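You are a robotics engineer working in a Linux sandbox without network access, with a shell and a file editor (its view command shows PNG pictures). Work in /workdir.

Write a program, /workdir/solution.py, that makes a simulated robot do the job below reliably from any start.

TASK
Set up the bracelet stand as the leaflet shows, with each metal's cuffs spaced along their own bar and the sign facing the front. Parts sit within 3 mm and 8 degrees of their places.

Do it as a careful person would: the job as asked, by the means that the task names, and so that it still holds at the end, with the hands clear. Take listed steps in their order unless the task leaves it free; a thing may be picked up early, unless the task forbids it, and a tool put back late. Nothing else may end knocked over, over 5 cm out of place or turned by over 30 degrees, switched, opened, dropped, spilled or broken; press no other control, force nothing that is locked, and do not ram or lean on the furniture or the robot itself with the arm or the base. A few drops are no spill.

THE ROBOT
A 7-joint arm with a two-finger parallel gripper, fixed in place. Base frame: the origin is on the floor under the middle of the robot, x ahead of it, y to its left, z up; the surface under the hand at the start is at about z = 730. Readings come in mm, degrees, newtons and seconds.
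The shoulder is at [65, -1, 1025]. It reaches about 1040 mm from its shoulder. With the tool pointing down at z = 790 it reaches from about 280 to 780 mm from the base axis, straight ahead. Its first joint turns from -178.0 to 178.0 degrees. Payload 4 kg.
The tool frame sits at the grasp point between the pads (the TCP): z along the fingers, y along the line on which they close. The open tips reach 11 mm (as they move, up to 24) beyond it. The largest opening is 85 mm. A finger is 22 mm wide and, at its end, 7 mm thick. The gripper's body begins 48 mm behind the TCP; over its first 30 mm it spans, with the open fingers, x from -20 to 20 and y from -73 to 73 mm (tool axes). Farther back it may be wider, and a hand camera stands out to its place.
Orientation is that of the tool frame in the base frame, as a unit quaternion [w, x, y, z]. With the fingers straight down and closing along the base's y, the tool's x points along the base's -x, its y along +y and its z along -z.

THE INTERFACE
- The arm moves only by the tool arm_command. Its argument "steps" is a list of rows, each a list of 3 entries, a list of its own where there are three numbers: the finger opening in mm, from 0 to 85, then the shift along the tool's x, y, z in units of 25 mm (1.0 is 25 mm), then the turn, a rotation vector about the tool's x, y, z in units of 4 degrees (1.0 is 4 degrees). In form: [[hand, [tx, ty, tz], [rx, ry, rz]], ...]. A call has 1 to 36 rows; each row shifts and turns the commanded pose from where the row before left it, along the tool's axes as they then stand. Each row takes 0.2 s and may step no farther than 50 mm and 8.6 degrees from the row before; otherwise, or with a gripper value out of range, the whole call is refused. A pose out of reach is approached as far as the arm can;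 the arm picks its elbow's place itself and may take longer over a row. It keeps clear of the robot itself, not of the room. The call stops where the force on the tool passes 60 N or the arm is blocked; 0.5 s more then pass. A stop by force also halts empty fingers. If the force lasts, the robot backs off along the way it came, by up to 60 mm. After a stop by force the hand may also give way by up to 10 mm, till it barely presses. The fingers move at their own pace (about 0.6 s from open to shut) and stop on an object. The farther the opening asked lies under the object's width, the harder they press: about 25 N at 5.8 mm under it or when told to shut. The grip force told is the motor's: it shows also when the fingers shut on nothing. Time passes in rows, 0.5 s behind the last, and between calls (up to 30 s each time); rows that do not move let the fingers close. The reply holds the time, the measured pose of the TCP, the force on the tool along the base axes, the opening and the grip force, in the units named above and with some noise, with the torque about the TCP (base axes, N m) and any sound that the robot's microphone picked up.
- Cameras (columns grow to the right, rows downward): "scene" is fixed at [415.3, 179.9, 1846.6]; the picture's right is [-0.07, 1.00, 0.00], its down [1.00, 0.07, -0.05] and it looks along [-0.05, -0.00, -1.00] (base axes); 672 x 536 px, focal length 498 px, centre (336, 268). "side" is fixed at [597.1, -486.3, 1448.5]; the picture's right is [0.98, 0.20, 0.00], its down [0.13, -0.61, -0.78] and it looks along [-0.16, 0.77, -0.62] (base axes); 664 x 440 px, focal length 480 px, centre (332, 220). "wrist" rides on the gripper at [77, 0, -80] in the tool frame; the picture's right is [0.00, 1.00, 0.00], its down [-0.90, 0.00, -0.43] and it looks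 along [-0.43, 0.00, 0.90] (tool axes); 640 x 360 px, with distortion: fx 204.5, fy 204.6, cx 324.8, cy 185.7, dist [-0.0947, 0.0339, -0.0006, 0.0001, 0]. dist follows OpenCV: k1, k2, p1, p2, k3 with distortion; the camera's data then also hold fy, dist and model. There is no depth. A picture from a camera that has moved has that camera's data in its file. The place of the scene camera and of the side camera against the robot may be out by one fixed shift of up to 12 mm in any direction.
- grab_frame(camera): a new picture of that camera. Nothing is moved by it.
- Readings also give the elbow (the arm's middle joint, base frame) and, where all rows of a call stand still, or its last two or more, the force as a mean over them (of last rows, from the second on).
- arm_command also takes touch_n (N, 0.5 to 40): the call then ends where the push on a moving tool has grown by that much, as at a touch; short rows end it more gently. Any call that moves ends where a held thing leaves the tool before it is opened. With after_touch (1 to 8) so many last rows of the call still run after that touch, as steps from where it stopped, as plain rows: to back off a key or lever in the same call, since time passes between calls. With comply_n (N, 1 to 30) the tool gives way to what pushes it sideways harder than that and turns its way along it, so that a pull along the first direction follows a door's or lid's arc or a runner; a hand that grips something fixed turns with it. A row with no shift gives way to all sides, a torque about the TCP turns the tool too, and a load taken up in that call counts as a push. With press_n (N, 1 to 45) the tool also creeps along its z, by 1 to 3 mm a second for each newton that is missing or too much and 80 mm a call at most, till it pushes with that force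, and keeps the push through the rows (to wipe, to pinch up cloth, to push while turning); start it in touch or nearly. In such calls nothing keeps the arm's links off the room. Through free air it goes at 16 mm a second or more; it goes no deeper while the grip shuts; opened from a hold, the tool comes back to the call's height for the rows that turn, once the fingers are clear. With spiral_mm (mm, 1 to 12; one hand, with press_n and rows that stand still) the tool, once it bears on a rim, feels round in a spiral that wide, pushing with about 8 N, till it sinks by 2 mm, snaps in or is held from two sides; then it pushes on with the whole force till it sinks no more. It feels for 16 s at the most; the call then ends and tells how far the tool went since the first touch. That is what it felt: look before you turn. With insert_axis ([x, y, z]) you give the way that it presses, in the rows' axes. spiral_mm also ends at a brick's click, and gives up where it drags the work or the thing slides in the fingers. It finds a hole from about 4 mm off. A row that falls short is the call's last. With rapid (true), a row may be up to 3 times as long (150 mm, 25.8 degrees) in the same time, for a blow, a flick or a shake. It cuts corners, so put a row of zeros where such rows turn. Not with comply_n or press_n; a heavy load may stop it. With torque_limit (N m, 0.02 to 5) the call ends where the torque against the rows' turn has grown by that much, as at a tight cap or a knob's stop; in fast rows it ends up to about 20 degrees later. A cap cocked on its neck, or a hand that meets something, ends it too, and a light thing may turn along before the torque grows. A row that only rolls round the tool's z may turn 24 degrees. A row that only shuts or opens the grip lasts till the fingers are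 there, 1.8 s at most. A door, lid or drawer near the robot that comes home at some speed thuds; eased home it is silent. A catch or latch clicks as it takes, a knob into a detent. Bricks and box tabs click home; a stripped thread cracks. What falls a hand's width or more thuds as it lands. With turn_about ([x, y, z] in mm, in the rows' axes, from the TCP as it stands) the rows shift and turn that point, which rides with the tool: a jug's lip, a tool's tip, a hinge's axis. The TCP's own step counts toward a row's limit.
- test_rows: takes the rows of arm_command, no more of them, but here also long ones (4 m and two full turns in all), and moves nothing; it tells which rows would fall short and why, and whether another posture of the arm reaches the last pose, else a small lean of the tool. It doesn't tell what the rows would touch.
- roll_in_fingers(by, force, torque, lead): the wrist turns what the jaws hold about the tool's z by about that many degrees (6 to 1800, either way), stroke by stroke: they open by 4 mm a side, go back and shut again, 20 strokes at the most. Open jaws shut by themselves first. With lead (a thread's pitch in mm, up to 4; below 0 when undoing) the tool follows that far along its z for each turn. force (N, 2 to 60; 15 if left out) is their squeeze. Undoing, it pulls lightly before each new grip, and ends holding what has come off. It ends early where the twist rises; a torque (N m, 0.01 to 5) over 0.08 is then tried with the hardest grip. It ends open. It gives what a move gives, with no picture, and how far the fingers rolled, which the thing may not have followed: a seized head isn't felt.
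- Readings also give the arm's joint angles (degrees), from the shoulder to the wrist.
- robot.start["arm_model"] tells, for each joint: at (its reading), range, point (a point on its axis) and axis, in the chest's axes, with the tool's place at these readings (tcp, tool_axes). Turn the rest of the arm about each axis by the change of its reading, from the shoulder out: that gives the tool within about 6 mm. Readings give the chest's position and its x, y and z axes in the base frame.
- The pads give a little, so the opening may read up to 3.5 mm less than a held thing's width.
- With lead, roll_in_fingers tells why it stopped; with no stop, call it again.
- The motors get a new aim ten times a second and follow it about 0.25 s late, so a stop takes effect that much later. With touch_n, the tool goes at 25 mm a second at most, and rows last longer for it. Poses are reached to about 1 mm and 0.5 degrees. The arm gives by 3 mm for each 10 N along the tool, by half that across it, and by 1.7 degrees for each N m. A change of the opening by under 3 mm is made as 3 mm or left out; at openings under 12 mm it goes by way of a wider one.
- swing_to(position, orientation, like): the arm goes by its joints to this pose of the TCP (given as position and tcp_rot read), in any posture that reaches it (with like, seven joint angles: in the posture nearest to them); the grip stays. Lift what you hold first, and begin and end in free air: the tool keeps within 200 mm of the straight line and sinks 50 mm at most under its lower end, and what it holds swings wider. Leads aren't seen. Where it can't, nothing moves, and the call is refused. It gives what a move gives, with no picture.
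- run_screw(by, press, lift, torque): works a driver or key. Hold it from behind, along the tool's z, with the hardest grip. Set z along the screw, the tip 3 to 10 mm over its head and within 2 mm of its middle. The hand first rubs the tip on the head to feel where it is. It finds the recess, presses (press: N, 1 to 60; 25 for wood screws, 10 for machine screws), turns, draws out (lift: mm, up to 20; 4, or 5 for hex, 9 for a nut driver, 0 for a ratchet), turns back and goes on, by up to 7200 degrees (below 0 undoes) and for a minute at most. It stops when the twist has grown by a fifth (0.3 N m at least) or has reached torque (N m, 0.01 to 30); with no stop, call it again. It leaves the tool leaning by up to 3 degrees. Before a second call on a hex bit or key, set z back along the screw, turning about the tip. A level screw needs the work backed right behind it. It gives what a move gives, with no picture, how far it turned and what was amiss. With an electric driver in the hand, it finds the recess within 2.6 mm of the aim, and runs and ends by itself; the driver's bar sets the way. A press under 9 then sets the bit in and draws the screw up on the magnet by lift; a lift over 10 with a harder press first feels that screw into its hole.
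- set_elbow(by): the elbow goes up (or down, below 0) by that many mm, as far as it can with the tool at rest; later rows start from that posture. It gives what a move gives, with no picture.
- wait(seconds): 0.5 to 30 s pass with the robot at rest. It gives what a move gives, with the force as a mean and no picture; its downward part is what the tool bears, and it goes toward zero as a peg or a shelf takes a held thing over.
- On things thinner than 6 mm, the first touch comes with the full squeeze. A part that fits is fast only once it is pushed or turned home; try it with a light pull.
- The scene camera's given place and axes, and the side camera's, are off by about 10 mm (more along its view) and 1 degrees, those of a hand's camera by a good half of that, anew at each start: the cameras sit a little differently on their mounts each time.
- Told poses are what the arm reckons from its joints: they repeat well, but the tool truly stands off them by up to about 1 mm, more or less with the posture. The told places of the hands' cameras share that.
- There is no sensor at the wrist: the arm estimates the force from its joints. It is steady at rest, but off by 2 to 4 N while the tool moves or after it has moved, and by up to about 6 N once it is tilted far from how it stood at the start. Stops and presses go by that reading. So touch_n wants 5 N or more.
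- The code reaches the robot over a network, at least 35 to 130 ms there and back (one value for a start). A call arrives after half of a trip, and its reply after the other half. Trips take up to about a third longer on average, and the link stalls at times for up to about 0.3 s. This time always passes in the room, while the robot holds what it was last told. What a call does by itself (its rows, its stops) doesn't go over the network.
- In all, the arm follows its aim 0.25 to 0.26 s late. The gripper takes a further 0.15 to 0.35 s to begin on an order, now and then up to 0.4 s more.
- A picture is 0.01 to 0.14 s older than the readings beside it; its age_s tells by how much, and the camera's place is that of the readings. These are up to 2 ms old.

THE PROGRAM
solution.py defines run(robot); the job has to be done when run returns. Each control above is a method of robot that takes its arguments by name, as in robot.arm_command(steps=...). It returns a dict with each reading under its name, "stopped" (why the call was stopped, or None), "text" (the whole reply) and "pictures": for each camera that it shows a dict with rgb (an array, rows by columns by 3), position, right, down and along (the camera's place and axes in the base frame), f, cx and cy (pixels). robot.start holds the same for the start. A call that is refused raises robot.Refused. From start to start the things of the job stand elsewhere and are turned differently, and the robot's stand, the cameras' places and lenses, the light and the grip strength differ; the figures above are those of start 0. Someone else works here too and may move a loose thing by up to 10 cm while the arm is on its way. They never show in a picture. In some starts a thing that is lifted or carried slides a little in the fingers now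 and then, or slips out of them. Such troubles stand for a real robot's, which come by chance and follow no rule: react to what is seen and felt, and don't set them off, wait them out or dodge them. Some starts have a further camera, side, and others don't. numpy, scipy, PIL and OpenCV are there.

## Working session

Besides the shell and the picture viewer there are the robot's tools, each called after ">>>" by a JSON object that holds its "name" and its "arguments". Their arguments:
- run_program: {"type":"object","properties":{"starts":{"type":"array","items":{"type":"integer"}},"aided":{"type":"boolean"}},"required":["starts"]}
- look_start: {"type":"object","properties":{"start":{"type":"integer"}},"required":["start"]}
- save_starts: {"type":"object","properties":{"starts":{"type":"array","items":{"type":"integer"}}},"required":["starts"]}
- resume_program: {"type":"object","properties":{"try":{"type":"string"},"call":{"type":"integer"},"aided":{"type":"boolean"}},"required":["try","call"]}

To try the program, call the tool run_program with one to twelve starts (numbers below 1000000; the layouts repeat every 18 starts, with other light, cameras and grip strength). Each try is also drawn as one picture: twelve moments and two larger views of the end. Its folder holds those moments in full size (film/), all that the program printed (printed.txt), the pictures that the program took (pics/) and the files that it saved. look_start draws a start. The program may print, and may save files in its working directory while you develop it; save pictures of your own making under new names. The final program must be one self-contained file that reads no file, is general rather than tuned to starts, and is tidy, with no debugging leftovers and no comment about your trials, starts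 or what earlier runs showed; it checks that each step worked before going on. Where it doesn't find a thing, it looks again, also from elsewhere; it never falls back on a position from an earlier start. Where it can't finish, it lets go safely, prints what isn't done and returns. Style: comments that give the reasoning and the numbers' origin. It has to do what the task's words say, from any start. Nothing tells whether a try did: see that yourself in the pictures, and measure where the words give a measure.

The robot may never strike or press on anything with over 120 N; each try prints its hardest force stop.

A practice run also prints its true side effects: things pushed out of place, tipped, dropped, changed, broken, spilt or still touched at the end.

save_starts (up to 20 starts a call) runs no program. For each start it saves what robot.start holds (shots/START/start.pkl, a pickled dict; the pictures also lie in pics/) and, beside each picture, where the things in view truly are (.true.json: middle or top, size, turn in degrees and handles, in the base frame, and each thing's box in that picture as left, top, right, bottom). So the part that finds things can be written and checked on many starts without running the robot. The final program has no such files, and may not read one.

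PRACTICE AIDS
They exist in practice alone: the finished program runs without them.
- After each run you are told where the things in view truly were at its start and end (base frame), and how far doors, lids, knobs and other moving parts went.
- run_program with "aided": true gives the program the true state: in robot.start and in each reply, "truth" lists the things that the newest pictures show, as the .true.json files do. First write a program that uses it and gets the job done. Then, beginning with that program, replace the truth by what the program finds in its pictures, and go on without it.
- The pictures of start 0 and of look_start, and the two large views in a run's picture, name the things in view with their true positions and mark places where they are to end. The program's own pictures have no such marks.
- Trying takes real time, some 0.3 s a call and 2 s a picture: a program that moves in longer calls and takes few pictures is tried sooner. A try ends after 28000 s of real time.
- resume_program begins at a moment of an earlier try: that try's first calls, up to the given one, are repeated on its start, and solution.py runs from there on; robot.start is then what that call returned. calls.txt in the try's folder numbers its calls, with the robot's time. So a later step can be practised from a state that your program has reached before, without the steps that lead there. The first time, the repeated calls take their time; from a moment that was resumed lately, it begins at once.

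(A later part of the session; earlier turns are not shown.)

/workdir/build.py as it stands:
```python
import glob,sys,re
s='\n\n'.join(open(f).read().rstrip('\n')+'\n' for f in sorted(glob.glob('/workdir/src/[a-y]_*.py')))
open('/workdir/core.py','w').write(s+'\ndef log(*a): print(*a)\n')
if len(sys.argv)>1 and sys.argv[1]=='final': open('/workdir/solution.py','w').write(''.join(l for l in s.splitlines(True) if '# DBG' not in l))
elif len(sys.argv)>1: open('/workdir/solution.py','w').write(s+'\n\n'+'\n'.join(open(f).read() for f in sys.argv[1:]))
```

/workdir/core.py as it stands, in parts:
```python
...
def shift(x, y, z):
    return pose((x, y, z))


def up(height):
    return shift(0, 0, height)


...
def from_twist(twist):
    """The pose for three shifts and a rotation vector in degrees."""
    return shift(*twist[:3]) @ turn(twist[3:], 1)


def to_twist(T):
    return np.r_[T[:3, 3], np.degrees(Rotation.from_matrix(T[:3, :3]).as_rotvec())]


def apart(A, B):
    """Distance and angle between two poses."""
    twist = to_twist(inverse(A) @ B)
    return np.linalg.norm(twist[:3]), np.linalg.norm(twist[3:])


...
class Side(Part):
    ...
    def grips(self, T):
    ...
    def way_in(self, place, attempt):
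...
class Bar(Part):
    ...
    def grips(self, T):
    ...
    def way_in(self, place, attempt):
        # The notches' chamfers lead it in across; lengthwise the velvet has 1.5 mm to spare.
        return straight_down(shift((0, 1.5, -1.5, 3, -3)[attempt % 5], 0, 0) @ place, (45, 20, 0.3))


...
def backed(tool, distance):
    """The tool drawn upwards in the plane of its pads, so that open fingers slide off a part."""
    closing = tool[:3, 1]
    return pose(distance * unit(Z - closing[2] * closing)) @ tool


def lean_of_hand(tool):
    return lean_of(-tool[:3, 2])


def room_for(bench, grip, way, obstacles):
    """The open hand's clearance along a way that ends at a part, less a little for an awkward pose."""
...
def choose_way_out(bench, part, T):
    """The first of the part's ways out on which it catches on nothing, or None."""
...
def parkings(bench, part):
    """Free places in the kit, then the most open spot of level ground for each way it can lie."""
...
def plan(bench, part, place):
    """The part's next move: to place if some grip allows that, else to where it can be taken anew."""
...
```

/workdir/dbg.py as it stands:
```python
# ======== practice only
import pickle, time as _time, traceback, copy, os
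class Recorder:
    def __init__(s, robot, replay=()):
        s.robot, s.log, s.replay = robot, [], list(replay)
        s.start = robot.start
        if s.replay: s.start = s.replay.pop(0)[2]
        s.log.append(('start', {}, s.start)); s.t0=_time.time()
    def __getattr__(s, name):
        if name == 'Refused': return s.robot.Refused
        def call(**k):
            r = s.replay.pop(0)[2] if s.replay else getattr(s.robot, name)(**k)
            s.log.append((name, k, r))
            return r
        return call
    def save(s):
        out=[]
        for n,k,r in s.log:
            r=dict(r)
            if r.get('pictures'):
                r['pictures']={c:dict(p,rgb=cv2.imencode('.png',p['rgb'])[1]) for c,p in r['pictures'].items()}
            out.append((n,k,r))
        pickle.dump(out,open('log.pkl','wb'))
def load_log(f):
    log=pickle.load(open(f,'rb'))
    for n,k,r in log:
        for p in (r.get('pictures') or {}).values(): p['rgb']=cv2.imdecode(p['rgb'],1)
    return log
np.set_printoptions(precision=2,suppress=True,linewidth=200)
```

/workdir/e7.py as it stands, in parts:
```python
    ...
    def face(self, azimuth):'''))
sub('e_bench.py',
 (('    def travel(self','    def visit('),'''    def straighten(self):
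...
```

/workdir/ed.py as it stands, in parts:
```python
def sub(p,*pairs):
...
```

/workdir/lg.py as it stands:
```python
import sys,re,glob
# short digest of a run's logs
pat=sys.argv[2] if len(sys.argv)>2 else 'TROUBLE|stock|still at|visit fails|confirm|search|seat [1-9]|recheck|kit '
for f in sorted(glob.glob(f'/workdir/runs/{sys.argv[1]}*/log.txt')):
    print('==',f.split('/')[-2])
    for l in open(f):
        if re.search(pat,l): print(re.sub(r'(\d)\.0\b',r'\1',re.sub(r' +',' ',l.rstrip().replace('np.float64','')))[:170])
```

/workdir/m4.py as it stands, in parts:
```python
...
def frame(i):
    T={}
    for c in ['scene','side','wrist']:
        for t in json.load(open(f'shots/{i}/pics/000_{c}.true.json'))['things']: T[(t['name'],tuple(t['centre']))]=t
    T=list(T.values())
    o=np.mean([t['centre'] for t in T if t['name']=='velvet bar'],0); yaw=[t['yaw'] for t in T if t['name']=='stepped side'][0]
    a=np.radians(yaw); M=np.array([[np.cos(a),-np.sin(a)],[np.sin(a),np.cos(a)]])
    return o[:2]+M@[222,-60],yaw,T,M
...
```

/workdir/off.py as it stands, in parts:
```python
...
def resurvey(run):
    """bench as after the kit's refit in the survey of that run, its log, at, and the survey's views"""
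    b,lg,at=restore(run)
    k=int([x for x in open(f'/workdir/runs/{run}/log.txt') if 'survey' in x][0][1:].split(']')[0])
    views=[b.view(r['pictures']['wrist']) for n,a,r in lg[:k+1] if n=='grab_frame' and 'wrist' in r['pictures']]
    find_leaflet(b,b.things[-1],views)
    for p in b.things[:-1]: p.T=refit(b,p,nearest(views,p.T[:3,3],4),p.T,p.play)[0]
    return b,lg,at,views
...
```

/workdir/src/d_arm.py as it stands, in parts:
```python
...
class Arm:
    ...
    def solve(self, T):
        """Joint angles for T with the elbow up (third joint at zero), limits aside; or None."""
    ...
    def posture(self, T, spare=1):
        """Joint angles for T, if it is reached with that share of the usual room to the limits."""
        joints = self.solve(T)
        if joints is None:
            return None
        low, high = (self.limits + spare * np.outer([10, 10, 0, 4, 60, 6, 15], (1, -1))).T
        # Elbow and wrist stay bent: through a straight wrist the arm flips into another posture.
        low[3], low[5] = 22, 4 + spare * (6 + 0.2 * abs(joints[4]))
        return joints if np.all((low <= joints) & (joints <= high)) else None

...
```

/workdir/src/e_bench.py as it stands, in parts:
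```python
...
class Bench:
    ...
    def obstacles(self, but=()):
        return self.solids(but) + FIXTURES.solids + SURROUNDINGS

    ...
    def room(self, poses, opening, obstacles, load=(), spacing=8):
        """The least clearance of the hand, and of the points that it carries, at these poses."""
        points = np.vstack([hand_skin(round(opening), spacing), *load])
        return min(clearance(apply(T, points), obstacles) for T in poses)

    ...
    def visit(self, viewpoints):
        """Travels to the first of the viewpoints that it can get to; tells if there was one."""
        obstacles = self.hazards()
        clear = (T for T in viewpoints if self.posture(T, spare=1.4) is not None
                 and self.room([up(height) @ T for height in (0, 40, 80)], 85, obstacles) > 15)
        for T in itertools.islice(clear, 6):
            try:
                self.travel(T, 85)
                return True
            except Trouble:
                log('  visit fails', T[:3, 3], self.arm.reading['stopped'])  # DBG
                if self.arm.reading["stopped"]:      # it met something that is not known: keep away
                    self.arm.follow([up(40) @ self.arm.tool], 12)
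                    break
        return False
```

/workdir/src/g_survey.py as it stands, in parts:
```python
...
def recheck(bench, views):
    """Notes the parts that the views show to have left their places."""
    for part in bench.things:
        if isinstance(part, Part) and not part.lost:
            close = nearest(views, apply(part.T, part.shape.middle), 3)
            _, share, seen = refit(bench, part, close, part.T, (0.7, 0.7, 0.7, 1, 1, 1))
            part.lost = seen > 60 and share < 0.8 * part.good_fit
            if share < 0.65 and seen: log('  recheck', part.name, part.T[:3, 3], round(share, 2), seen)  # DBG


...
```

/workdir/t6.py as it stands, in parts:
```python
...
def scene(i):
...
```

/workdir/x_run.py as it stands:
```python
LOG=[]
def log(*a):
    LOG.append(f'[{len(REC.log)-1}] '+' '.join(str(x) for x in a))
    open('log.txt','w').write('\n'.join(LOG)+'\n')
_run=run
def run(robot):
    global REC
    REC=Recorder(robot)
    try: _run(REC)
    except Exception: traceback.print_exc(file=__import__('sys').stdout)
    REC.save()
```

```bash
cd /workdir && sed -i 's/np.outer(\[10, 10, 0, 4, 60, 6, 15\]/np.outer([10, 10, 0, 0, 60, 6, 15]/' src/d_arm.py && python3 build.py && export OMP_NUM_THREADS=1 && cat > t34.py <<'EOF'
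from t6 import *
for i in map(int,sys.argv[1:]):
    b,parts,goals=scene(i)
    for p,g in zip(parts[:-1],goals): p.T=g
    p=parts[-1]; m=plan(b,p,goals[-1])
    if m: print(i,round(m.room,1),round(lean_of_hand(p.T@m.grip.T)),[b.arm.solve(b.frame@T).round().astype(int).tolist() for T in (p.T@m.grip.T,up(55)@p.T@m.grip.T,up(55)@m.place@m.grip.T,m.place@m.grip.T)],apart(m.place,goals[-1])[0])
    else: print(i,None)
EOF
python3 t34.py 6 11 5 10 7 0 14
```

```text
6 4.5 0 [[29, 23, 0, 143, 0, 14, -119], [29, 12, 0, 139, 0, 29, -119], [-31, 11, 0, 138, 0, 31, -60], [-31, 22, 0, 143, 0, 16, -60]] 0.0
11 None
5 4.6 0 [[3, 24, 0, 140, 0, 16, -93], [3, 14, 0, 136, 0, 31, -93], [-41, 21, 0, 122, 0, 37, -49], [-41, 28, 0, 125, 0, 26, -49]] 0.0
10 4.5 0 [[24, 25, 0, 135, 0, 19, -114], [24, 16, 0, 132, 0, 32, -114], [-25, 15, 0, 131, 0, 33, -65], [-25, 24, 0, 135, 0, 21, -65]] 0.0
7 4.5 0 [[32, 27, 0, 131, 0, 22, -122], [32, 18, 0, 128, 0, 34, -122], [-16, 14, 0, 134, 0, 32, -74], [-16, 23, 0, 138, 0, 19, -74]] 0.0
0 4.5 0 [[71, 31, 0, 121, 0, 28, -116], [71, 24, 0, 118, 0, 38, -116], [31, 20, 0, 123, 0, 37, -76], [31, 28, 0, 126, 0, 26, -76]] 0.0
14 4.5 0 [[83, 35, 0, 111, 0, 34, -128], [83, 29, 0, 108, 0, 43, -128], [49, 19, 0, 124, 0, 36, -94], [49, 27, 0, 128, 0, 25, -94]] 0.0
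```

```bash
cd /workdir && export OMP_NUM_THREADS=1 && cat > t35.py <<'EOF'
from t6 import *
b,parts,goals=scene(11)
for p,g in zip(parts[:-1],goals): p.T=g
p=parts[-1]; obs=b.obstacles([p])
for g in p.grips(p.T)[:36]:
    js=[b.arm.solve(b.frame@T) for T in (p.T@g.T,up(55)@p.T@g.T,goals[-1]@g.T)]
    if any(j is None for j in js): continue
    way=[T@g.T for T in p.way_in(goals[-1],0)]
    if js[0][3]<146: print(round(lean_of_hand(g.T)),g.T[:3,3].round(),[j[3:].round().astype(int).tolist() for j in js],round(b.room(way,13,obs,spacing=4),1))
EOF
python3 t35.py
```

```text
4 [-27.   0.  59.] [[145, 15, 15, -128], [141, 7, 30, -120], [141, 13, 15, -67]] 3.7
4 [-27.   0.  59.] [[145, 15, 15, 52], [141, 7, 30, 60], [141, 13, 15, 113]] 3.7
8 [-27.   0.  60.] [[144, 23, 18, -140], [139, 13, 33, -129], [143, 32, 13, -90]] 2.9
8 [-27.   0.  60.] [[144, 23, 18, 40], [139, 13, 33, 51], [143, 32, 13, 90]] 2.9
12 [-27.   0.  60.] [[142, 28, 22, -149], [138, 17, 36, -137], [145, 55, 13, -117]] 1.8
12 [-27.   0.  60.] [[142, 28, 22, 31], [138, 17, 36, 43], [145, 55, 13, 63]] 1.8
16 [29.  0. 60.] [[145, 42, 22, -156], [141, 25, 35, -137], [142, 71, 14, -126]] 0.6
16 [-26.   0.  60.] [[140, 30, 26, -155], [137, 21, 39, -144], [146, 74, 15, -141]] 0.6
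16 [-26.   0.  60.] [[140, 30, 26, 25], [137, 21, 39, 36], [146, 74, 15, 39]] 0.6
16 [29. -0. 60.] [[145, 42, 22, 24], [141, 25, 35, 43], [142, 71, 14, 54]] 0.6
```

```bash
cd /workdir && sed -i 's/4 + spare \* (6 + 0.2 \* abs(joints\[4\]))/4 + spare * max(6, 0.2 * abs(joints[4]) - 2)/' src/d_arm.py && python3 - <<'EOF'
from ed import sub
sub('e_bench.py',('''        clear = (T for T in viewpoints if self.posture(T, spare=1.4) is not None
''','''        clear = (T for T in viewpoints if self.posture(T, spare=1.5) is not None
'''))
sub('d_arm.py',('''        return joints if np.all((low''','''        high[3] -= 10 * max(spare - 1, 0)            # some places near the base need the elbow's full bend
        return joints if np.all((low'''))
EOF
python3 build.py dbg.py x_drop.py x_run.py; export OMP_NUM_THREADS=1; python3 t34.py 11 6; cat > t36.py <<'EOF'
from off import *
b,lg,at,_=resurvey('018_start6'); s0,s1=b.things[:2]
s0.T=from_twist(np.array([-245.57,79.11,16.52,0.72,-98.,0.39])); s1.T=shift(100,0,0)
b.things[3].T=from_twist(np.array([-191.35,60.07,-6.06,28.75,-28.79,-86.7]))
t=time.time(); print(choose_way_out(b,s0,s0.T) is not None, len(parkings(b,s0)),time.time()-t)
m=plan(b,s0,shift(-100,0,0)); print(m and (m.room,m.grip.width,to_twist(m.place),lean_of_hand(s0.T@m.grip.T)),time.time()-t)
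EOF
python3 t36.py; sed -i 's/^python3//' /dev/null; grep -n "cv2.imencode" dbg.py
```

```text
11 3.8 8 [[28, 23, 0, 144, 23, 18, -140], [28, 12, 0, 139, 13, 33, -129], [-31, 11, 0, 138, 15, 27, -72], [-31, 22, 0, 143, 32, 13, -90]] 0.0
6 4.5 0 [[29, 23, 0, 143, 0, 14, -119], [29, 12, 0, 139, 0, 29, -119], [-31, 11, 0, 138, 0, 31, -60], [-31, 22, 0, 143, 0, 16, -60]] 0.0
True 11 0.13001585006713867
(np.float64(4.440534252376278), 54, array([ 28.25,  10.  ,   4.5 ,  -0.  , -90.  ,  -0.  ]), np.float64(8.003939008405947)) 0.5184011459350586
21:                r['pictures']={c:dict(p,rgb=cv2.imencode('.png',p['rgb'])[1]) for c,p in r['pictures'].items()}sed: couldn't edit /dev/null: not a regular file
```

```bash
cd /workdir && sed -i "s/if share < 0.65 and seen: log/if part.lost: log/" src/g_survey.py && python3 build.py dbg.py x_drop.py x_run.py
```

```text
(no output)
```

>>> {"name": "run_program", "arguments": {"starts": [0,6,11,13]}}

```text
start 0: the program ran to its end; ended at 950 s after 522 calls; force stops 0; side effects: none; picture: runs/019_start0/film.png
truly, at the start (base frame, mm): stepped side middle [182.0, 583.0, 811.0], turned -45.0 degrees; stepped side middle [216.0, 549.0, 811.0], turned -45.0 degrees; velvet bar middle [245.0, 506.0, 751.0], turned 45.0 degrees; velvet bar middle [284.0, 467.0, 751.0], turned 45.0 degrees; velvet bar middle [323.0, 428.0, 751.0], turned 45.0 degrees; copper cuff middle [657.0, 52.0, 776.0], turned -45.0 degrees; copper cuff middle [552.0, 15.0, 776.0], turned -45.0 degrees; copper cuff middle [762.0, 88.0, 776.0], turned -45.0 degrees; brass cuff middle [620.0, -53.0, 776.0], turned -45.0 degrees; brass cuff middle [623.0, 86.0, 776.0], turned -45.0 degrees; brass cuff middle [728.0, 122.0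, 776.0], turned -45.0 degrees; aluminium cuff middle [694.0, 156.0, 776.0], turned -45.0 degrees; aluminium cuff middle [691.0, 18.0, 776.0], turned -45.0 degrees; aluminium cuff middle [586.0, -19.0, 776.0], turned -45.0 degrees; shop sign middle [159.0, 363.0, 760.0], turned -45.0 degrees; ring post middle [684.0, 219.0, 776.0], turned 79.0 degrees
truly, at the end (base frame, mm): stepped side middle [328.0, 338.0, 816.0], turned -45.0 degrees; stepped side middle [470.0, 196.0, 816.0], turned -45.0 degrees; velvet bar middle [442.0, 311.0, 878.0], turned -45.0 degrees; velvet bar middle [399.0, 267.0, 848.0], turned -45.0 degrees; velvet bar middle [355.0, 224.0, 818.0], turned 135.0 degrees; copper cuff middle [354.0, 223.0, 805.0], turned -45.0 degrees; copper cuff middle [315.0, 263.0, 805.0], turned -44.0 degrees; copper cuff middle [394.0, 184.0, 805.0], turned -44.0 degrees; brass cuff middle [360.0, 306.0, 835.0], turned -45.0 degrees; brass cuff middle [399.0, 266.0, 835.0], turned -45.0 degrees; brass cuff middle [437.0, 227.0, 835.0], turned -45.0 degrees; aluminium cuff middle [481.0, 271.0, 865.0], turned -45.0 degrees; aluminium cuff middle [443.0, 311.0, 865.0], turned -45.0 degrees; aluminium cuff middle [402.0, 349.0, 865.0], turned -44.0 degrees; shop sign middle [326.0, 193.0, 765.0], turned -45.0 degrees; ring post middle [484.0, 126.0, 782.0], turned -45.0 degrees
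Trouble: the bar slipped out of the fingers.
Trouble: the bar slipped out of the fingers.
Trouble: the silver ring slipped out of the fingers.
Trouble: the sign slipped out of the fingers.
The stand is set up.

start 6: the program ran to its end; ended at 525 s after 217 calls; force stops 0; side effects: none; picture: runs/019_start6/film.png
truly, at the start (base frame, mm): stepped side middle [441.0, 284.0, 811.0], turned -90.0 degrees; stepped side middle [441.0, 236.0, 811.0], turned -90.0 degrees; velvet bar middle [431.0, 184.0, 751.0], turned 0.0 degrees; velvet bar middle [431.0, 129.0, 751.0], turned 0.0 degrees; velvet bar middle [431.0, 74.0, 751.0], turned 0.0 degrees; copper cuff middle [401.0, -428.0, 776.0], turned -90.0 degrees; copper cuff middle [301.0, -380.0, 776.0], turned -90.0 degrees; copper cuff middle [501.0, -476.0, 776.0], turned -90.0 degrees; brass cuff middle [301.0, -476.0, 776.0], turned -90.0 degrees; brass cuff middle [401.0, -380.0, 776.0], turned -90.0 degrees; brass cuff middle [501.0, -428.0, 776.0], turned -90.0 degrees; aluminium cuff middle [501.0, -380.0, 776.0], turned -90.0 degrees; aluminium cuff middle [401.0, -476.0, 776.0], turned -90.0 degrees; aluminium cuff middle [301.0, -428.0, 776.0], turned -90.0 degrees; shop sign middle [269.0, 144.0, 760.0], turned -90.0 degrees; ring post middle [532.0, -329.0, 776.0], turned 55.0 degrees
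truly, at the end (base frame, mm): stepped side middle [371.0, 7.0, 816.0], turned -90.0 degrees; stepped side middle [370.0, -193.0, 816.0], turned -90.0 degrees; velvet bar middle [309.0, -92.0, 818.0], turned -90.0 degrees; velvet bar middle [431.0, 98.0, 751.0], turned 0.0 degrees; velvet bar middle [431.0, 73.0, 751.0], turned 0.0 degrees; copper cuff middle [401.0, -428.0, 776.0], turned -90.0 degrees; copper cuff middle [301.0, -380.0, 776.0], turned -90.0 degrees; copper cuff middle [501.0, -476.0, 776.0], turned -90.0 degrees; brass cuff middle [301.0, -476.0, 776.0], turned -90.0 degrees; brass cuff middle [401.0, -380.0, 776.0], turned -90.0 degrees; brass cuff middle [501.0, -428.0, 776.0], turned -90.0 degrees; aluminium cuff middle [501.0, -380.0, 776.0], turned -90.0 degrees; aluminium cuff middle [401.0, -476.0, 776.0], turned -90.0 degrees; aluminium cuff middle [301.0, -428.0, 776.0], turned -90.0 degrees; shop sign middle [269.0, 144.0, 760.0], turned -90.0 degrees; ring post middle [532.0, -329.0, 776.0], turned 55.0 degrees
Trouble: the side slipped out of the fingers.
Trouble: the side slipped out of the fingers.
Stopped: there is no room to grip the bar.
Not in place: bar, bar, aluminium cuff, aluminium cuff, aluminium cuff, brass cuff, brass cuff, brass cuff, copper cuff, copper cuff, copper cuff, post, brass ring, silver ring, sign.

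start 11: the program ran to its end; ended at 912 s after 476 calls; force stops 0; side effects: none; picture: runs/019_start11/film.png
truly, at the start (base frame, mm): stepped side middle [441.0, 184.0, 811.0], turned -90.0 degrees; stepped side middle [441.0, 136.0, 811.0], turned -90.0 degrees; velvet bar middle [431.0, 84.0, 751.0], turned 0.0 degrees; velvet bar middle [431.0, 29.0, 751.0], turned 0.0 degrees; velvet bar middle [431.0, -26.0, 751.0], turned 0.0 degrees; copper cuff middle [401.0, -528.0, 776.0], turned -90.0 degrees; copper cuff middle [301.0, -480.0, 776.0], turned -90.0 degrees; copper cuff middle [501.0, -576.0, 776.0], turned -90.0 degrees; brass cuff middle [301.0, -576.0, 776.0], turned -90.0 degrees; brass cuff middle [401.0, -480.0, 776.0], turned -90.0 degrees; brass cuff middle [501.0, -528.0, 776.0], turned -90.0 degrees; aluminium cuff middle [501.0, -480.0, 776.0], turned -90.0 degrees; aluminium cuff middle [401.0, -576.0, 776.0], turned -90.0 degrees; aluminium cuff middle [301.0, -528.0, 776.0], turned -90.0 degrees; shop sign middle [269.0, 44.0, 760.0], turned -90.0 degrees; ring post middle [589.0, 3.0, 767.0], turned 102.0 degrees
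truly, at the end (base frame, mm): stepped side middle [371.0, -93.0, 816.0], turned -90.0 degrees; stepped side middle [371.0, -293.0, 816.0], turned -90.0 degrees; velvet bar middle [433.0, -192.0, 878.0], turned -90.0 degrees; velvet bar middle [371.0, -193.0, 848.0], turned -90.0 degrees; velvet bar middle [309.0, -192.0, 818.0], turned -90.0 degrees; copper cuff middle [309.0, -194.0, 805.0], turned -90.0 degrees; copper cuff middle [309.0, -138.0, 805.0], turned -90.0 degrees; copper cuff middle [308.0, -248.0, 805.0], turned -90.0 degrees; brass cuff middle [372.0, -138.0, 835.0], turned -90.0 degrees; brass cuff middle [371.0, -193.0, 835.0], turned -90.0 degrees; brass cuff middle [371.0, -248.0, 835.0], turned -90.0 degrees; aluminium cuff middle [433.0, -248.0, 865.0], turned 90.0 degrees; aluminium cuff middle [433.0, -193.0, 865.0], turned 90.0 degrees; aluminium cuff middle [432.0, -139.0, 865.0], turned -90.0 degrees; shop sign middle [267.0, -193.0, 765.0], turned -90.0 degrees; ring post middle [331.0, -353.0, 782.0], turned 90.0 degrees
Trouble: the bar slipped out of the fingers.
Trouble: the brass ring slipped out of the fingers.
The stand is set up.

start 13: the program ran to its end; ended at 553 s after 248 calls; force stops 0; side effects: none; picture: runs/019_start13/film.png
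truly, at the start (base frame, mm): stepped side middle [491.0, 384.0, 811.0], turned -90.0 degrees; stepped side middle [491.0, 336.0, 811.0], turned -90.0 degrees; velvet bar middle [481.0, 284.0, 751.0], turned 0.0 degrees; velvet bar middle [481.0, 229.0, 751.0], turned 0.0 degrees; velvet bar middle [481.0, 174.0, 751.0], turned 0.0 degrees; copper cuff middle [451.0, -328.0, 776.0], turned -90.0 degrees; copper cuff middle [351.0, -280.0, 776.0], turned -90.0 degrees; copper cuff middle [551.0, -376.0, 776.0], turned -90.0 degrees; brass cuff middle [351.0, -376.0, 776.0], turned -90.0 degrees; brass cuff middle [451.0, -280.0, 776.0], turned -90.0 degrees; brass cuff middle [551.0, -328.0, 776.0], turned -90.0 degrees; aluminium cuff middle [551.0, -280.0, 776.0], turned -90.0 degrees; aluminium cuff middle [451.0, -376.0, 776.0], turned -90.0 degrees; aluminium cuff middle [351.0, -328.0, 776.0], turned -90.0 degrees; shop sign middle [319.0, 244.0, 760.0], turned -90.0 degrees; ring post middle [585.0, -73.0, 776.0], turned 81.0 degrees
truly, at the end (base frame, mm): stepped side middle [421.0, 107.0, 816.0], turned -90.0 degrees; stepped side middle [421.0, -93.0, 816.0], turned -90.0 degrees; velvet bar middle [483.0, 7.0, 878.0], turned -90.0 degrees; velvet bar middle [421.0, 8.0, 848.0], turned -90.0 degrees; velvet bar middle [359.0, 6.0, 818.0], turned 90.0 degrees; copper cuff middle [451.0, -328.0, 776.0], turned -90.0 degrees; copper cuff middle [351.0, -280.0, 776.0], turned -90.0 degrees; copper cuff middle [551.0, -376.0, 776.0], turned -90.0 degrees; brass cuff middle [351.0, -376.0, 776.0], turned -90.0 degrees; brass cuff middle [451.0, -280.0, 776.0], turned -90.0 degrees; brass cuff middle [551.0, -328.0, 776.0], turned -90.0 degrees; aluminium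 cuff middle [444.0, -228.0, 765.0], turned -89.0 degrees; aluminium cuff middle [483.0, 7.0, 865.0], turned -90.0 degrees; aluminium cuff middle [484.0, 63.0, 865.0], turned -90.0 degrees; shop sign middle [319.0, 244.0, 760.0], turned -90.0 degrees; ring post middle [585.0, -73.0, 776.0], turned 81.0 degrees
Trouble: the side slipped out of the fingers.
Trouble: the aluminium cuff slipped out of the fingers.
Stopped: there is no room to grip the aluminium cuff.
Not in place: aluminium cuff, brass cuff, brass cuff, brass cuff, copper cuff, copper cuff, copper cuff, post, brass ring, silver ring, sign.
```

```bash
cd /workdir; python3 lg.py 019 'DROP|TROUBLE|still at|visit fails|seat [1-9]|recheck|confirm (bar|side|.*cuff|sign|.* ring)|search (bar|side|.*cuff|sign|.* ring)|nudge|straighten|slid' | cut -c1-140
```

```text
== 019_start0
[84] DROP bar z 26 [-166.99 60.4 19.29]
[87] TROUBLE the bar slipped out of the fingers [-166.95 110.7 37.58] 180.6
[97] still at bar [(-171, 62, -5, 0.54)]
[105] confirm bar [-170.38 61.92 -6.15 116.01 114.42 22.16] 0.93 0.5 3 -0.1
[154] DROP bar z 71 [-277.77 59.88 67.07]
[157] TROUBLE the bar slipped out of the fingers [-278.03 85.36 84.48] 305.8
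[167] still at bar [(-276, 61, -5, 0.53), (-277, 62, 16, 0.25)]
[175] confirm bar [-276.19 61.34 -6.09 72.47 72.37 67.14] 0.89 0.54 3 -0.1
[203] slid [-0.02 0.21 -2.24 0.03 2.16 0.14]
[408] DROP silver ring z 62 [ 128.82 -154.82 39.2 ]
[411] TROUBLE the silver ring slipped out of the fingers [ 129.05 -154.11 61.56] 725
[420] still at silver ring [(126, -132, -20, 0.28), (105, -134, -11, 0.06)]
[431] confirm silver ring [ 126.7 -133.82 -15.99 39.43 35.43 -72.25] 0.69 0.38 3 -0.1
[440] slid [ 0.04 0.04 1.4 -0.01 -3.04 0. ]
[445] slid [-0.75 -0.06 1.9 0.02 -0.93 0. ]
[468] DROP sign z 59 [-237.88 -103.08 44.41]
[471] TROUBLE the sign slipped out of the fingers [-209.98 -102.42 102.87] 848.8
[482] still at sign [(-237, -102, 3, 0.52), (-217, -117, 18, 0.06)]
[489] confirm sign [-236.18 -102.27 -17.79 -0. 0.17 0.11] 0.82 0.68 3 -4.3
[504] slid [-0.03 -0.19 -2.89 -0.08 -0.07 -0.39]
[509] slid [ 0.01 0.13 1.01 0.11 0.56 -0.04]
== 019_start11
[97] slid [-0.15 -0. -3.5 -0. 5.75 -0.21]
[116] TROUBLE the bar slipped out of the fingers [-222.43 85.4 186.01] 246
[125] still at bar [(-199, 83, -3, 0.18), (-193, 49, 2, 0.1)]
[125] search bar (90, 84) [(-186, 83, -5, 0.52), (-187, 19, -5, 0.23), (-184, 134, -4, 0.21), (-184, 164, -7, 0.19)]
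[134] confirm bar [-185.7 83.45 -6.22 68.67 -69.84 -70.09] 0.91 0.48 3 -0.2
[165] slid [-0.23 0.02 -1.73 -0.03 2.51 -0.12]
[376] slid [-0.39 0.2 1.58 -0.07 -3.95 0.01]
[377] DROP brass ring z 123 [151.04 134.99 49.1 ]
[380] TROUBLE the brass ring slipped out of the fingers [151.54 145.49 73.52] 717.5
[390] still at brass ring [(102, 221, -16, 0.02), (122, 196, -16, 0)]
[390] search brass ring (0,) [(170, 108, -12, 0.53), (169, 92, 11, 0.07), (153, 109, 8, 0.05)]
[401] confirm brass ring [170.51 108.98 -13.8 0. 0. -2. ] 0.8 0.54 3 -0
== 019_start13
[62] DROP side s 479 [52.9 33.78 47.58]
[65] TROUBLE the side slipped out of the fingers [ 63.75 40.61 148. ] 149.6
[75] still at side [(-326, 96, 22, -0), (-334, 95, 58, -0.02)]
[75] search side (90, 83, 97, 76, 104) [(82, -40, 82, 0.08), (66, -49, 90, 0.08), (138, -27, 81, 0.07), (114, -39, 82, 0.06)]
[75] search side (0, 180, 9, 171) [(130, 38, 4, 0.65), (100, 38, 4, 0.22), (130, 1, 4, 0.18), (143, 8, 19, 0.14)]
[84] confirm side [71.87 37.72 4.5 -0.22 90. 0.22] 0.78 0.61 3 0
[205] slid [ 0.02 -0.05 -0.1 0.02 2.31 0.02]
[221] DROP aluminium cuff s 177 [230.95 128.36 151.19]
[224] TROUBLE the aluminium cuff slipped out of the fingers [230.83 101.92 167.33] 456.7
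[234] still at aluminium cuff [(264, 125, 44, 0.03), (305, 155, 16, 0.03)]
[234] search aluminium cuff (0, 90, 76) [(235, 20, 13, 0.34), (235, 21, 52, 0.15), (257, 34, 26, 0.09), (171, -40, 12, 0.07)]
[247] confirm aluminium cuff [ 235.21 22.45 10.56 1.76 -179.72 -8.9 ] 0.62 0.32 3 -0.4
== 019_start6
[66] DROP side z 36 [-330.17 71.36 32.51]
[69] TROUBLE the side slipped out of the fingers [-328.68 78. 131.87] 162.2
[80] still at side [(-329, 70, 54, 0.54), (-308, 79, 48, 0.12)]
[92] confirm side [-328.9 70.2 -4.37 0.13 -0. -0.06] 0.87 0.5 3 -4.3
[116] DROP side s 186 [-264.52 72.9 61.05]
[119] TROUBLE the side slipped out of the fingers [-260.23 85.3 161.25] 269.2
[130] still at side [(-353, 72, 43, 0.04), (-358, 51, 36, 0.01)]
[130] search side (90, 83, 97, 76, 104) [(-315, -135, 74, 0.09), (-203, 102, 90, 0.08), (-305, -106, 101, 0.08), (-200, 74, 91, 0.07)]
[130] search side (0, 180, 9, 171) [(-304, 85, 7, 0.58), (-282, 85, 11, 0.2), (-276, 22, 11, 0.18), (-53, 8, -24, 0.15)]
[142] confirm side [-247.22 82.57 15.97 -0.97 -97.91 -1.51] 0.87 0.51 3 1.4
[142] recheck bar [-221.85 60.27 -6.04] 0.25 473
[151] still at bar [(-191, 60, -5, 0.36), (-216, 66, -3, 0.13)]
[160] confirm bar [-190.86 60.03 -6. 25. -25. -87.47] 0.94 0.51 3 0.1
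[206] straighten [24.6, 7.1, 55.6, 126.5, -7, 50.3, -54.6]
```

```bash
cd /workdir && export OMP_NUM_THREADS=1 && python3 -c "import mujoco" ; python3 -c "import pybullet"; cat > t37.py <<'EOF'
from t6 import *
b,parts,goals=scene(13)
for p,g in zip(parts[:7],goals): p.T=g
p=parts[7]; p.T=from_twist(np.array([235.21,22.45,10.56,1.76,-179.72,-8.9])); obs=b.obstacles([p])
print(choose_way_out(b,p,p.T) is not None, len(parkings(b,p)))
for g in p.grips(p.T):
    tool=p.T@g.T
    if g.width>20 and lean_of_hand(tool)<57:
        way=[up(62)@tool]+[backed(tool,by) for by in (62,20,0)]
        print(round(lean_of_hand(tool)),tool[:3,2].round(1),b.posture(tool) is not None,round(b.room(way[:-1],g.opening,obs,spacing=4),1),round(room_for(b,g,way,obs),1),end=' | ')
t=time.time(); print(plan(b,p,goals[7]),time.time()-t)
EOF
python3 t37.py 2>&1 | cut -c1-2500
```

```text
True 27
56 [-0.8  0.  -0.6] True -2.2 -4.6 | 56 [ 0.8  0.1 -0.6] True -11.6 -11.9 | 56 [-0.8  0.  -0.6] True -1.8 -4.0 | 56 [ 0.8  0.1 -0.6] False -11.2 -inf | 45 [-0.7  0.1 -0.7] True -2.0 -2.3 | 45 [ 0.7  0.1 -0.7] True -10.6 -10.9 | 45 [-0.7  0.1 -0.7] True 5.3 -2.8 | 45 [ 0.7  0.1 -0.7] False -4.3 -inf | 51 [-0.8  0.  -0.6] True -1.8 -3.6 | 51 [ 0.8  0.1 -0.6] True -10.6 -10.9 | 51 [-0.8  0.  -0.6] True -1.9 -4.1 | 51 [ 0.8  0.1 -0.6] False -10.6 -inf | 39 [-0.6  0.1 -0.8] True -1.3 -2.6 | 39 [ 0.6  0.1 -0.8] True -9.6 -10.6 | 39 [-0.6  0.1 -0.8] True 7.6 -inf | 39 [ 0.6  0.1 -0.8] False -1.5 -inf | 47 [-0.7 -0.2 -0.7] True -1.2 -3.6 | 47 [ 0.7 -0.2 -0.7] True -11.1 -11.5 | 47 [-0.7 -0.2 -0.7] True 6.7 -4.0 | 47 [ 0.7 -0.2 -0.7] True -7.4 -8.5 | 52 [-0.8 -0.2 -0.6] True -1.4 -3.7 | 52 [ 0.8 -0.1 -0.6] True -9.7 -11.2 | 52 [-0.8 -0.2 -0.6] True -0.1 -4.1 | 52 [ 0.8 -0.1 -0.6] True -7.6 -11.7 | 41 [-0.6 -0.2 -0.8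] True -1.3 -2.7 | 41 [ 0.6 -0.2 -0.8] True -10.7 -11.1 | 41 [-0.6 -0.2 -0.8] True 12.2 -inf | 41 [ 0.6 -0.2 -0.8] True -4.5 -8.8 | 50 [-0.7  0.3 -0.6] True -0.9 -1.9 | 50 [ 0.7  0.3 -0.6] False -9.3 -inf | 50 [-0.7  0.3 -0.6] False -0.6 -inf | 50 [ 0.7  0.3 -0.6] False -2.8 -inf | 55 [-0.8  0.3 -0.6] True -3.2 -4.4 | 55 [ 0.8  0.3 -0.6] True -11.0 -12.3 | 55 [-0.8  0.3 -0.6] False -0.6 -inf | 55 [ 0.8  0.3 -0.6] True -7.6 -11.3 | 46 [-0.6  0.3 -0.7] True -1.5 -1.8 | 46 [ 0.6  0.3 -0.7] False -9.9 -inf | 46 [-0.6  0.3 -0.7] False -0.7 -inf | 46 [ 0.6  0.3 -0.7] False -3.6 -inf | 54 [-0.7 -0.4 -0.6] False -1.9 -inf | 54 [ 0.7 -0.4 -0.6] True -10.0 -10.9 | 54 [-0.7 -0.4 -0.6] False -0.7 -inf | 54 [ 0.7 -0.4 -0.6] True -9.2 -11.1 | 50 [-0.6 -0.5 -0.6] True -1.2 -inf | 50 [ 0.6 -0.4 -0.6] True -9.7 -10.2 | 50 [-0.6 -0.5 -0.6] True -0.8 -inf | 50 [ 0.6 -0.4 -0.6] True -4.3 -7.9 | 56 [-0.8 -0.  -0.6] True -1.9 -4.3 | 56 [ 0.8  0.  -0.6] True -10.6 -11.8 | 56 [-0.8 -0.  -0.6] True -3.0 -4.7 | 56 [ 0.8  0.  -0.6] False -10.3 -inf | 45 [-0.7 -0.  -0.7] True 0.3 -3.1 | 45 [ 0.7  0.  -0.7] True -9.4 -10.0 | 45 [-0.7 -0.  -0.7] True 6.5 -3.9 | 45 [ 0.7  0.  -0.7] False -3.3 -inf | 51 [-0.8 -0.  -0.6] True 0.2 -3.5 | 51 [ 0.8  0.  -0.6] True -10.7 -11.0 | 51 [-0.8 -0.  -0.6] True -3.2 -4.1 | 51 [ 0.8  0.  -0.6] False -7.3 -inf | 39 [-0.6 -0.  -0.8] True 0.6 -inf | 39 [ 0.6  0.  -0.8] True -9.4 -9.7 | 39 [-0.6 -0.  -0.8] True 12.1 -inf | 39 [ 0.6  0.  -0.8] True -4.5 -5.3 | None 37.47662329673767Traceback (most recent call last):
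  File "<string>", line 1, in <module>
    import pybullet
ModuleNotFoundError: No module named 'pybullet'
```

```bash
cd /workdir && ls && wc -l src/*.py && cat build.py && cat x_drop.py
```

```text
build.py
cal7.pkl
calls.py
clr.py
core.py
dbg.py
e1.py
e2.py
e3.py
e4.py
e5.py
e6.py
e7.py
ed.py
exp1.py
exp2.py
exp3.py
exp4.py
lg.py
lib0.py
m1.py
m2.py
m3.py
m4.py
m5.py
m6.py
meas.py
mont.py
off.py
pic.py
pics
runs
shots
solution.py
src
src_v1
src_v2
src_v3
src_v4
start0
t1.py
t10.py
t11.py
t12.py
t13.py
t14.py
t15.py
t16.py
t17.py
t18.py
t19.py
t2.py
t20.py
t21.py
t22.py
t23.py
t24.py
t25.py
t26.py
t27.py
t28.py
t29.py
t3.py
t30.py
t31.py
t32.py
t33.py
t34.py
t35.py
t36.py
t37.py
t4.py
t5.py
t6.py
t7.py
t8.py
t9.py
v
x_drop.py
x_run.py
x_survey.py
  246 src/a_geometry.py
  179 src/b_kit.py
  297 src/c_vision.py
  126 src/d_arm.py
  214 src/e_bench.py
  255 src/f_parts.py
  290 src/g_survey.py
  121 src/h_plan.py
  269 src/i_job.py
 1997 total
import glob,sys,re
s='\n\n'.join(open(f).read().rstrip('\n')+'\n' for f in sorted(glob.glob('/workdir/src/[a-y]_*.py')))
open('/workdir/core.py','w').write(s+'\ndef log(*a): print(*a)\n')
if len(sys.argv)>1 and sys.argv[1]=='final': open('/workdir/solution.py','w').write(''.join(l for l in s.splitlines(True) if '# DBG' not in l))
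elif len(sys.argv)>1: open('/workdir/solution.py','w').write(s+'\n\n'+'\n'.join(open(f).read() for f in sys.argv[1:]))
# practice only: lets chosen parts fall
ODDS=dict(Side=0.3,Bar=0.2,Cuff=0.1,Post=0.5,Ring=0.3,Sign=0.5); LATE=0.25
_move,_fetch=Bench.move,fetch
class D: rng=None; plan=None; done=set()
def fetch(bench,part,move):
    if D.rng is None: D.rng=np.random.default_rng(int(bench.robot.start['pictures']['wrist']['rgb'].sum())+SEED)
    D.plan=None
    if id(part) not in D.done and D.rng.random()<ODDS[type(part).__name__]:
        D.plan=['z',D.rng.uniform(25,125),0] if D.rng.random()>LATE else ['s',D.rng.uniform(150,500),0]
    D.done.add(id(part)); _fetch(bench,part,move)
def move(self,path,step,touch=None):
    if self.held and D.plan:
        fine=along_path([self.tool]+list(path),3); last=self.tool
        for k,T in enumerate(fine):
            D.plan[2]+=apart(last,T)[0]; last=T
            if D.plan[2]>D.plan[1]:
                plan,D.plan=D.plan,None
                _move(self,fine[:k+1],step,touch)
                log('DROP',self.held.name,plan[0],round(plan[1]),(self.tool@self.in_hand)[:3,3])
                self.arm.set_fingers(min(self.grip.width+5,85)); self.arm.send([self.arm.tool]*2); self.arm.opening=0.
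                return _move(self,[up(0.5)@self.tool]*4,step)
    return _move(self,path,step,touch)
Bench.move=move
SEED=0
```

```bash
cd /workdir && cat src/h_plan.py
```

```text
# ---------------------------------------------------------------- planning a move

AMPLE_ROOM = 4
LEAST_ROOM = -1.5                                    # the hand's solids are a little generous
MOST_LEAN = 57                                       # degrees; beyond, the wrist gets near the table

# Take the part with grip, lift it along way_out and set it at place, with so much room for the hand.
Move = collections.namedtuple("Move", "room grip way_out place")


def backed(tool, distance):
    """The tool drawn upwards in the plane of its pads, so that open fingers slide off a part."""
    closing = tool[:3, 1]
    return pose(distance * unit(Z - closing[2] * closing)) @ tool


def lean_of_hand(tool):
    return lean_of(-tool[:3, 2])


def room_for(bench, grip, way, obstacles):
    """The open hand's clearance along a way that ends at a part, less a little for an awkward pose."""
    joints = [bench.posture(T) for T in (way[-1], way[0])]
    if any(angles is None for angles in joints):
        return -np.inf
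    # The tips come close to the ground by design: there they only must not touch it.
    room = bench.room(way[:-1] + [backed(way[-1], 3)], grip.opening, obstacles, spacing=4)
    if room > LEAST_ROOM and bench.room(way[-1:], grip.width, obstacles, spacing=4) < min(room - 1, 0.7):
        return -np.inf
    return min(room, AMPLE_ROOM + 1) - abs(joints[0][6]) / 250 - lean_of_hand(way[-1]) / 200


def choose_place(bench, part, grip, place):
    """The room that this grip has at place, and the twin of place where it has the most."""
    obstacles, best = bench.obstacles([part]), (-np.inf, place)
    for end in (place @ twin for twin in part.twins):
        if lean_of_hand(end @ grip.T) < MOST_LEAN:
            way = [T @ grip.T for T in part.way_in(end, 0)]
            room = room_for(bench, grip, [backed(way[-1], part.overlook)] + way, obstacles)
            if room > best[0] + 0.01:
                best = (room, end)
    return best


def choose_way_out(bench, part, T):
    """The first of the part's ways out on which it catches on nothing, or None."""
    obstacles, points = bench.obstacles([part]), part.shape.edges[:, :3]
    allowed = min(clearance(apply(T, points), obstacles), 0) - 1
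    for way in part.ways_out(T):
        if all(clearance(apply(on, points), obstacles) > allowed for on in along_path([T] + way, 3)):
            return way
    return None


def choose_move(bench, part, T, place, way_out=None):
    """The first of the part's grips with ample room at T and at place, else the one with the most."""
    obstacles, way_out = bench.obstacles([part]), way_out or choose_way_out(bench, part, T)
    best = Move(LEAST_ROOM, None, None, None)
    for grip in part.grips(T) if way_out else ():
        tool = T @ grip.T
        if (lean_of_hand(tool) > MOST_LEAN
                or all(lean_of_hand(place @ twin @ grip.T) > MOST_LEAN for twin in part.twins)
                or any(np.all(np.less(apart(tool, other), 9)) for other in part.failed)):
            continue
        way = [on @ grip.T for on in way_out[::-1]] + [backed(tool, by) for by in (part.overlook, 20, 0)]
        room = room_for(bench, grip, way, obstacles)
        if room > best.room:
            room_there, end = choose_place(bench, part, grip, place)
            room = min(room, room_there + part.snug)
            if room > best.room:
                best = Move(room, grip, way_out, end)
            if room > AMPLE_ROOM:
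                break
    return best if best.grip else None


def parkings(bench, part):
    """Free places in the kit, then the most open spot of level ground for each way it can lie."""
    shape, solids = part.shape, bench.solids([part])
    places = [T for T in part.racks if clearance(apply(T, shape.skin), solids) > 15]
    u, v = np.meshgrid(*map(np.arange, *WORK_AREA, (10, 10)))
    level = ground(u, v).astype(np.float32)
    spots = np.c_[u.ravel(), v.ravel(), level.ravel() + 5]
    room = np.min([s.distance(spots) for s in solids + FIXTURES.solids[2:] + SURROUNDINGS[1:]], axis=0)
    room = np.float32(np.minimum(room, 90).reshape(u.shape) * over(TABLE, u, v, -30))
    if shape.radius < 50:                            # a small part could drop into a slot
        room *= ~over(BOARD, u, v) | ((abs(u) < SLOT_U - 15) & (v > SIGN_V + 15))
    reach = np.linalg.norm(apply(bench.frame, spots)[:, :2], axis=1).reshape(u.shape)
    for yaw, lie in itertools.product(range(0, 360, 45), part.lies):
        T = turn(Z, yaw) @ lie @ pose(-shape.middle)
        skin, footprint = apply(T, shape.skin), np.zeros((25, 25), np.uint8)
        footprint[tuple(np.round(skin[:, 1::-1].T / 10).astype(int) + 12)] = 1
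        free = cv2.erode(room, footprint, borderValue=0) * (reach > 380) * (reach < 680)
        free *= cv2.erode(level, footprint) == cv2.dilate(level, footprint)
        if free.max() > 12:
            places.append(pose(spots[free.argmax()]) @ up(-5 - skin[:, 2].min()) @ T)
    return places


def plan(bench, part, place):
    """The part's next move: to place if some grip allows that, else to where it can be taken anew."""
    direct = choose_move(bench, part, part.T, place)
    if direct:
        return direct
    poses = [part.T, *parkings(bench, part), place]
    stops = range(1, len(poses) - 1)

    @functools.lru_cache(maxsize=None)
    def move(start, end):
        return choose_move(bench, part, poses[start], poses[end])

    def leads_on(start, more):
        if not more:
            return move(start, -1)
        return any(move(start, stop) and leads_on(stop, more - 1) for stop in stops if stop != start)

    for more in (0, 1):
        for stop in stops:
            if move(0, stop) and leads_on(stop, more):
                return move(0, stop)
    return None
```

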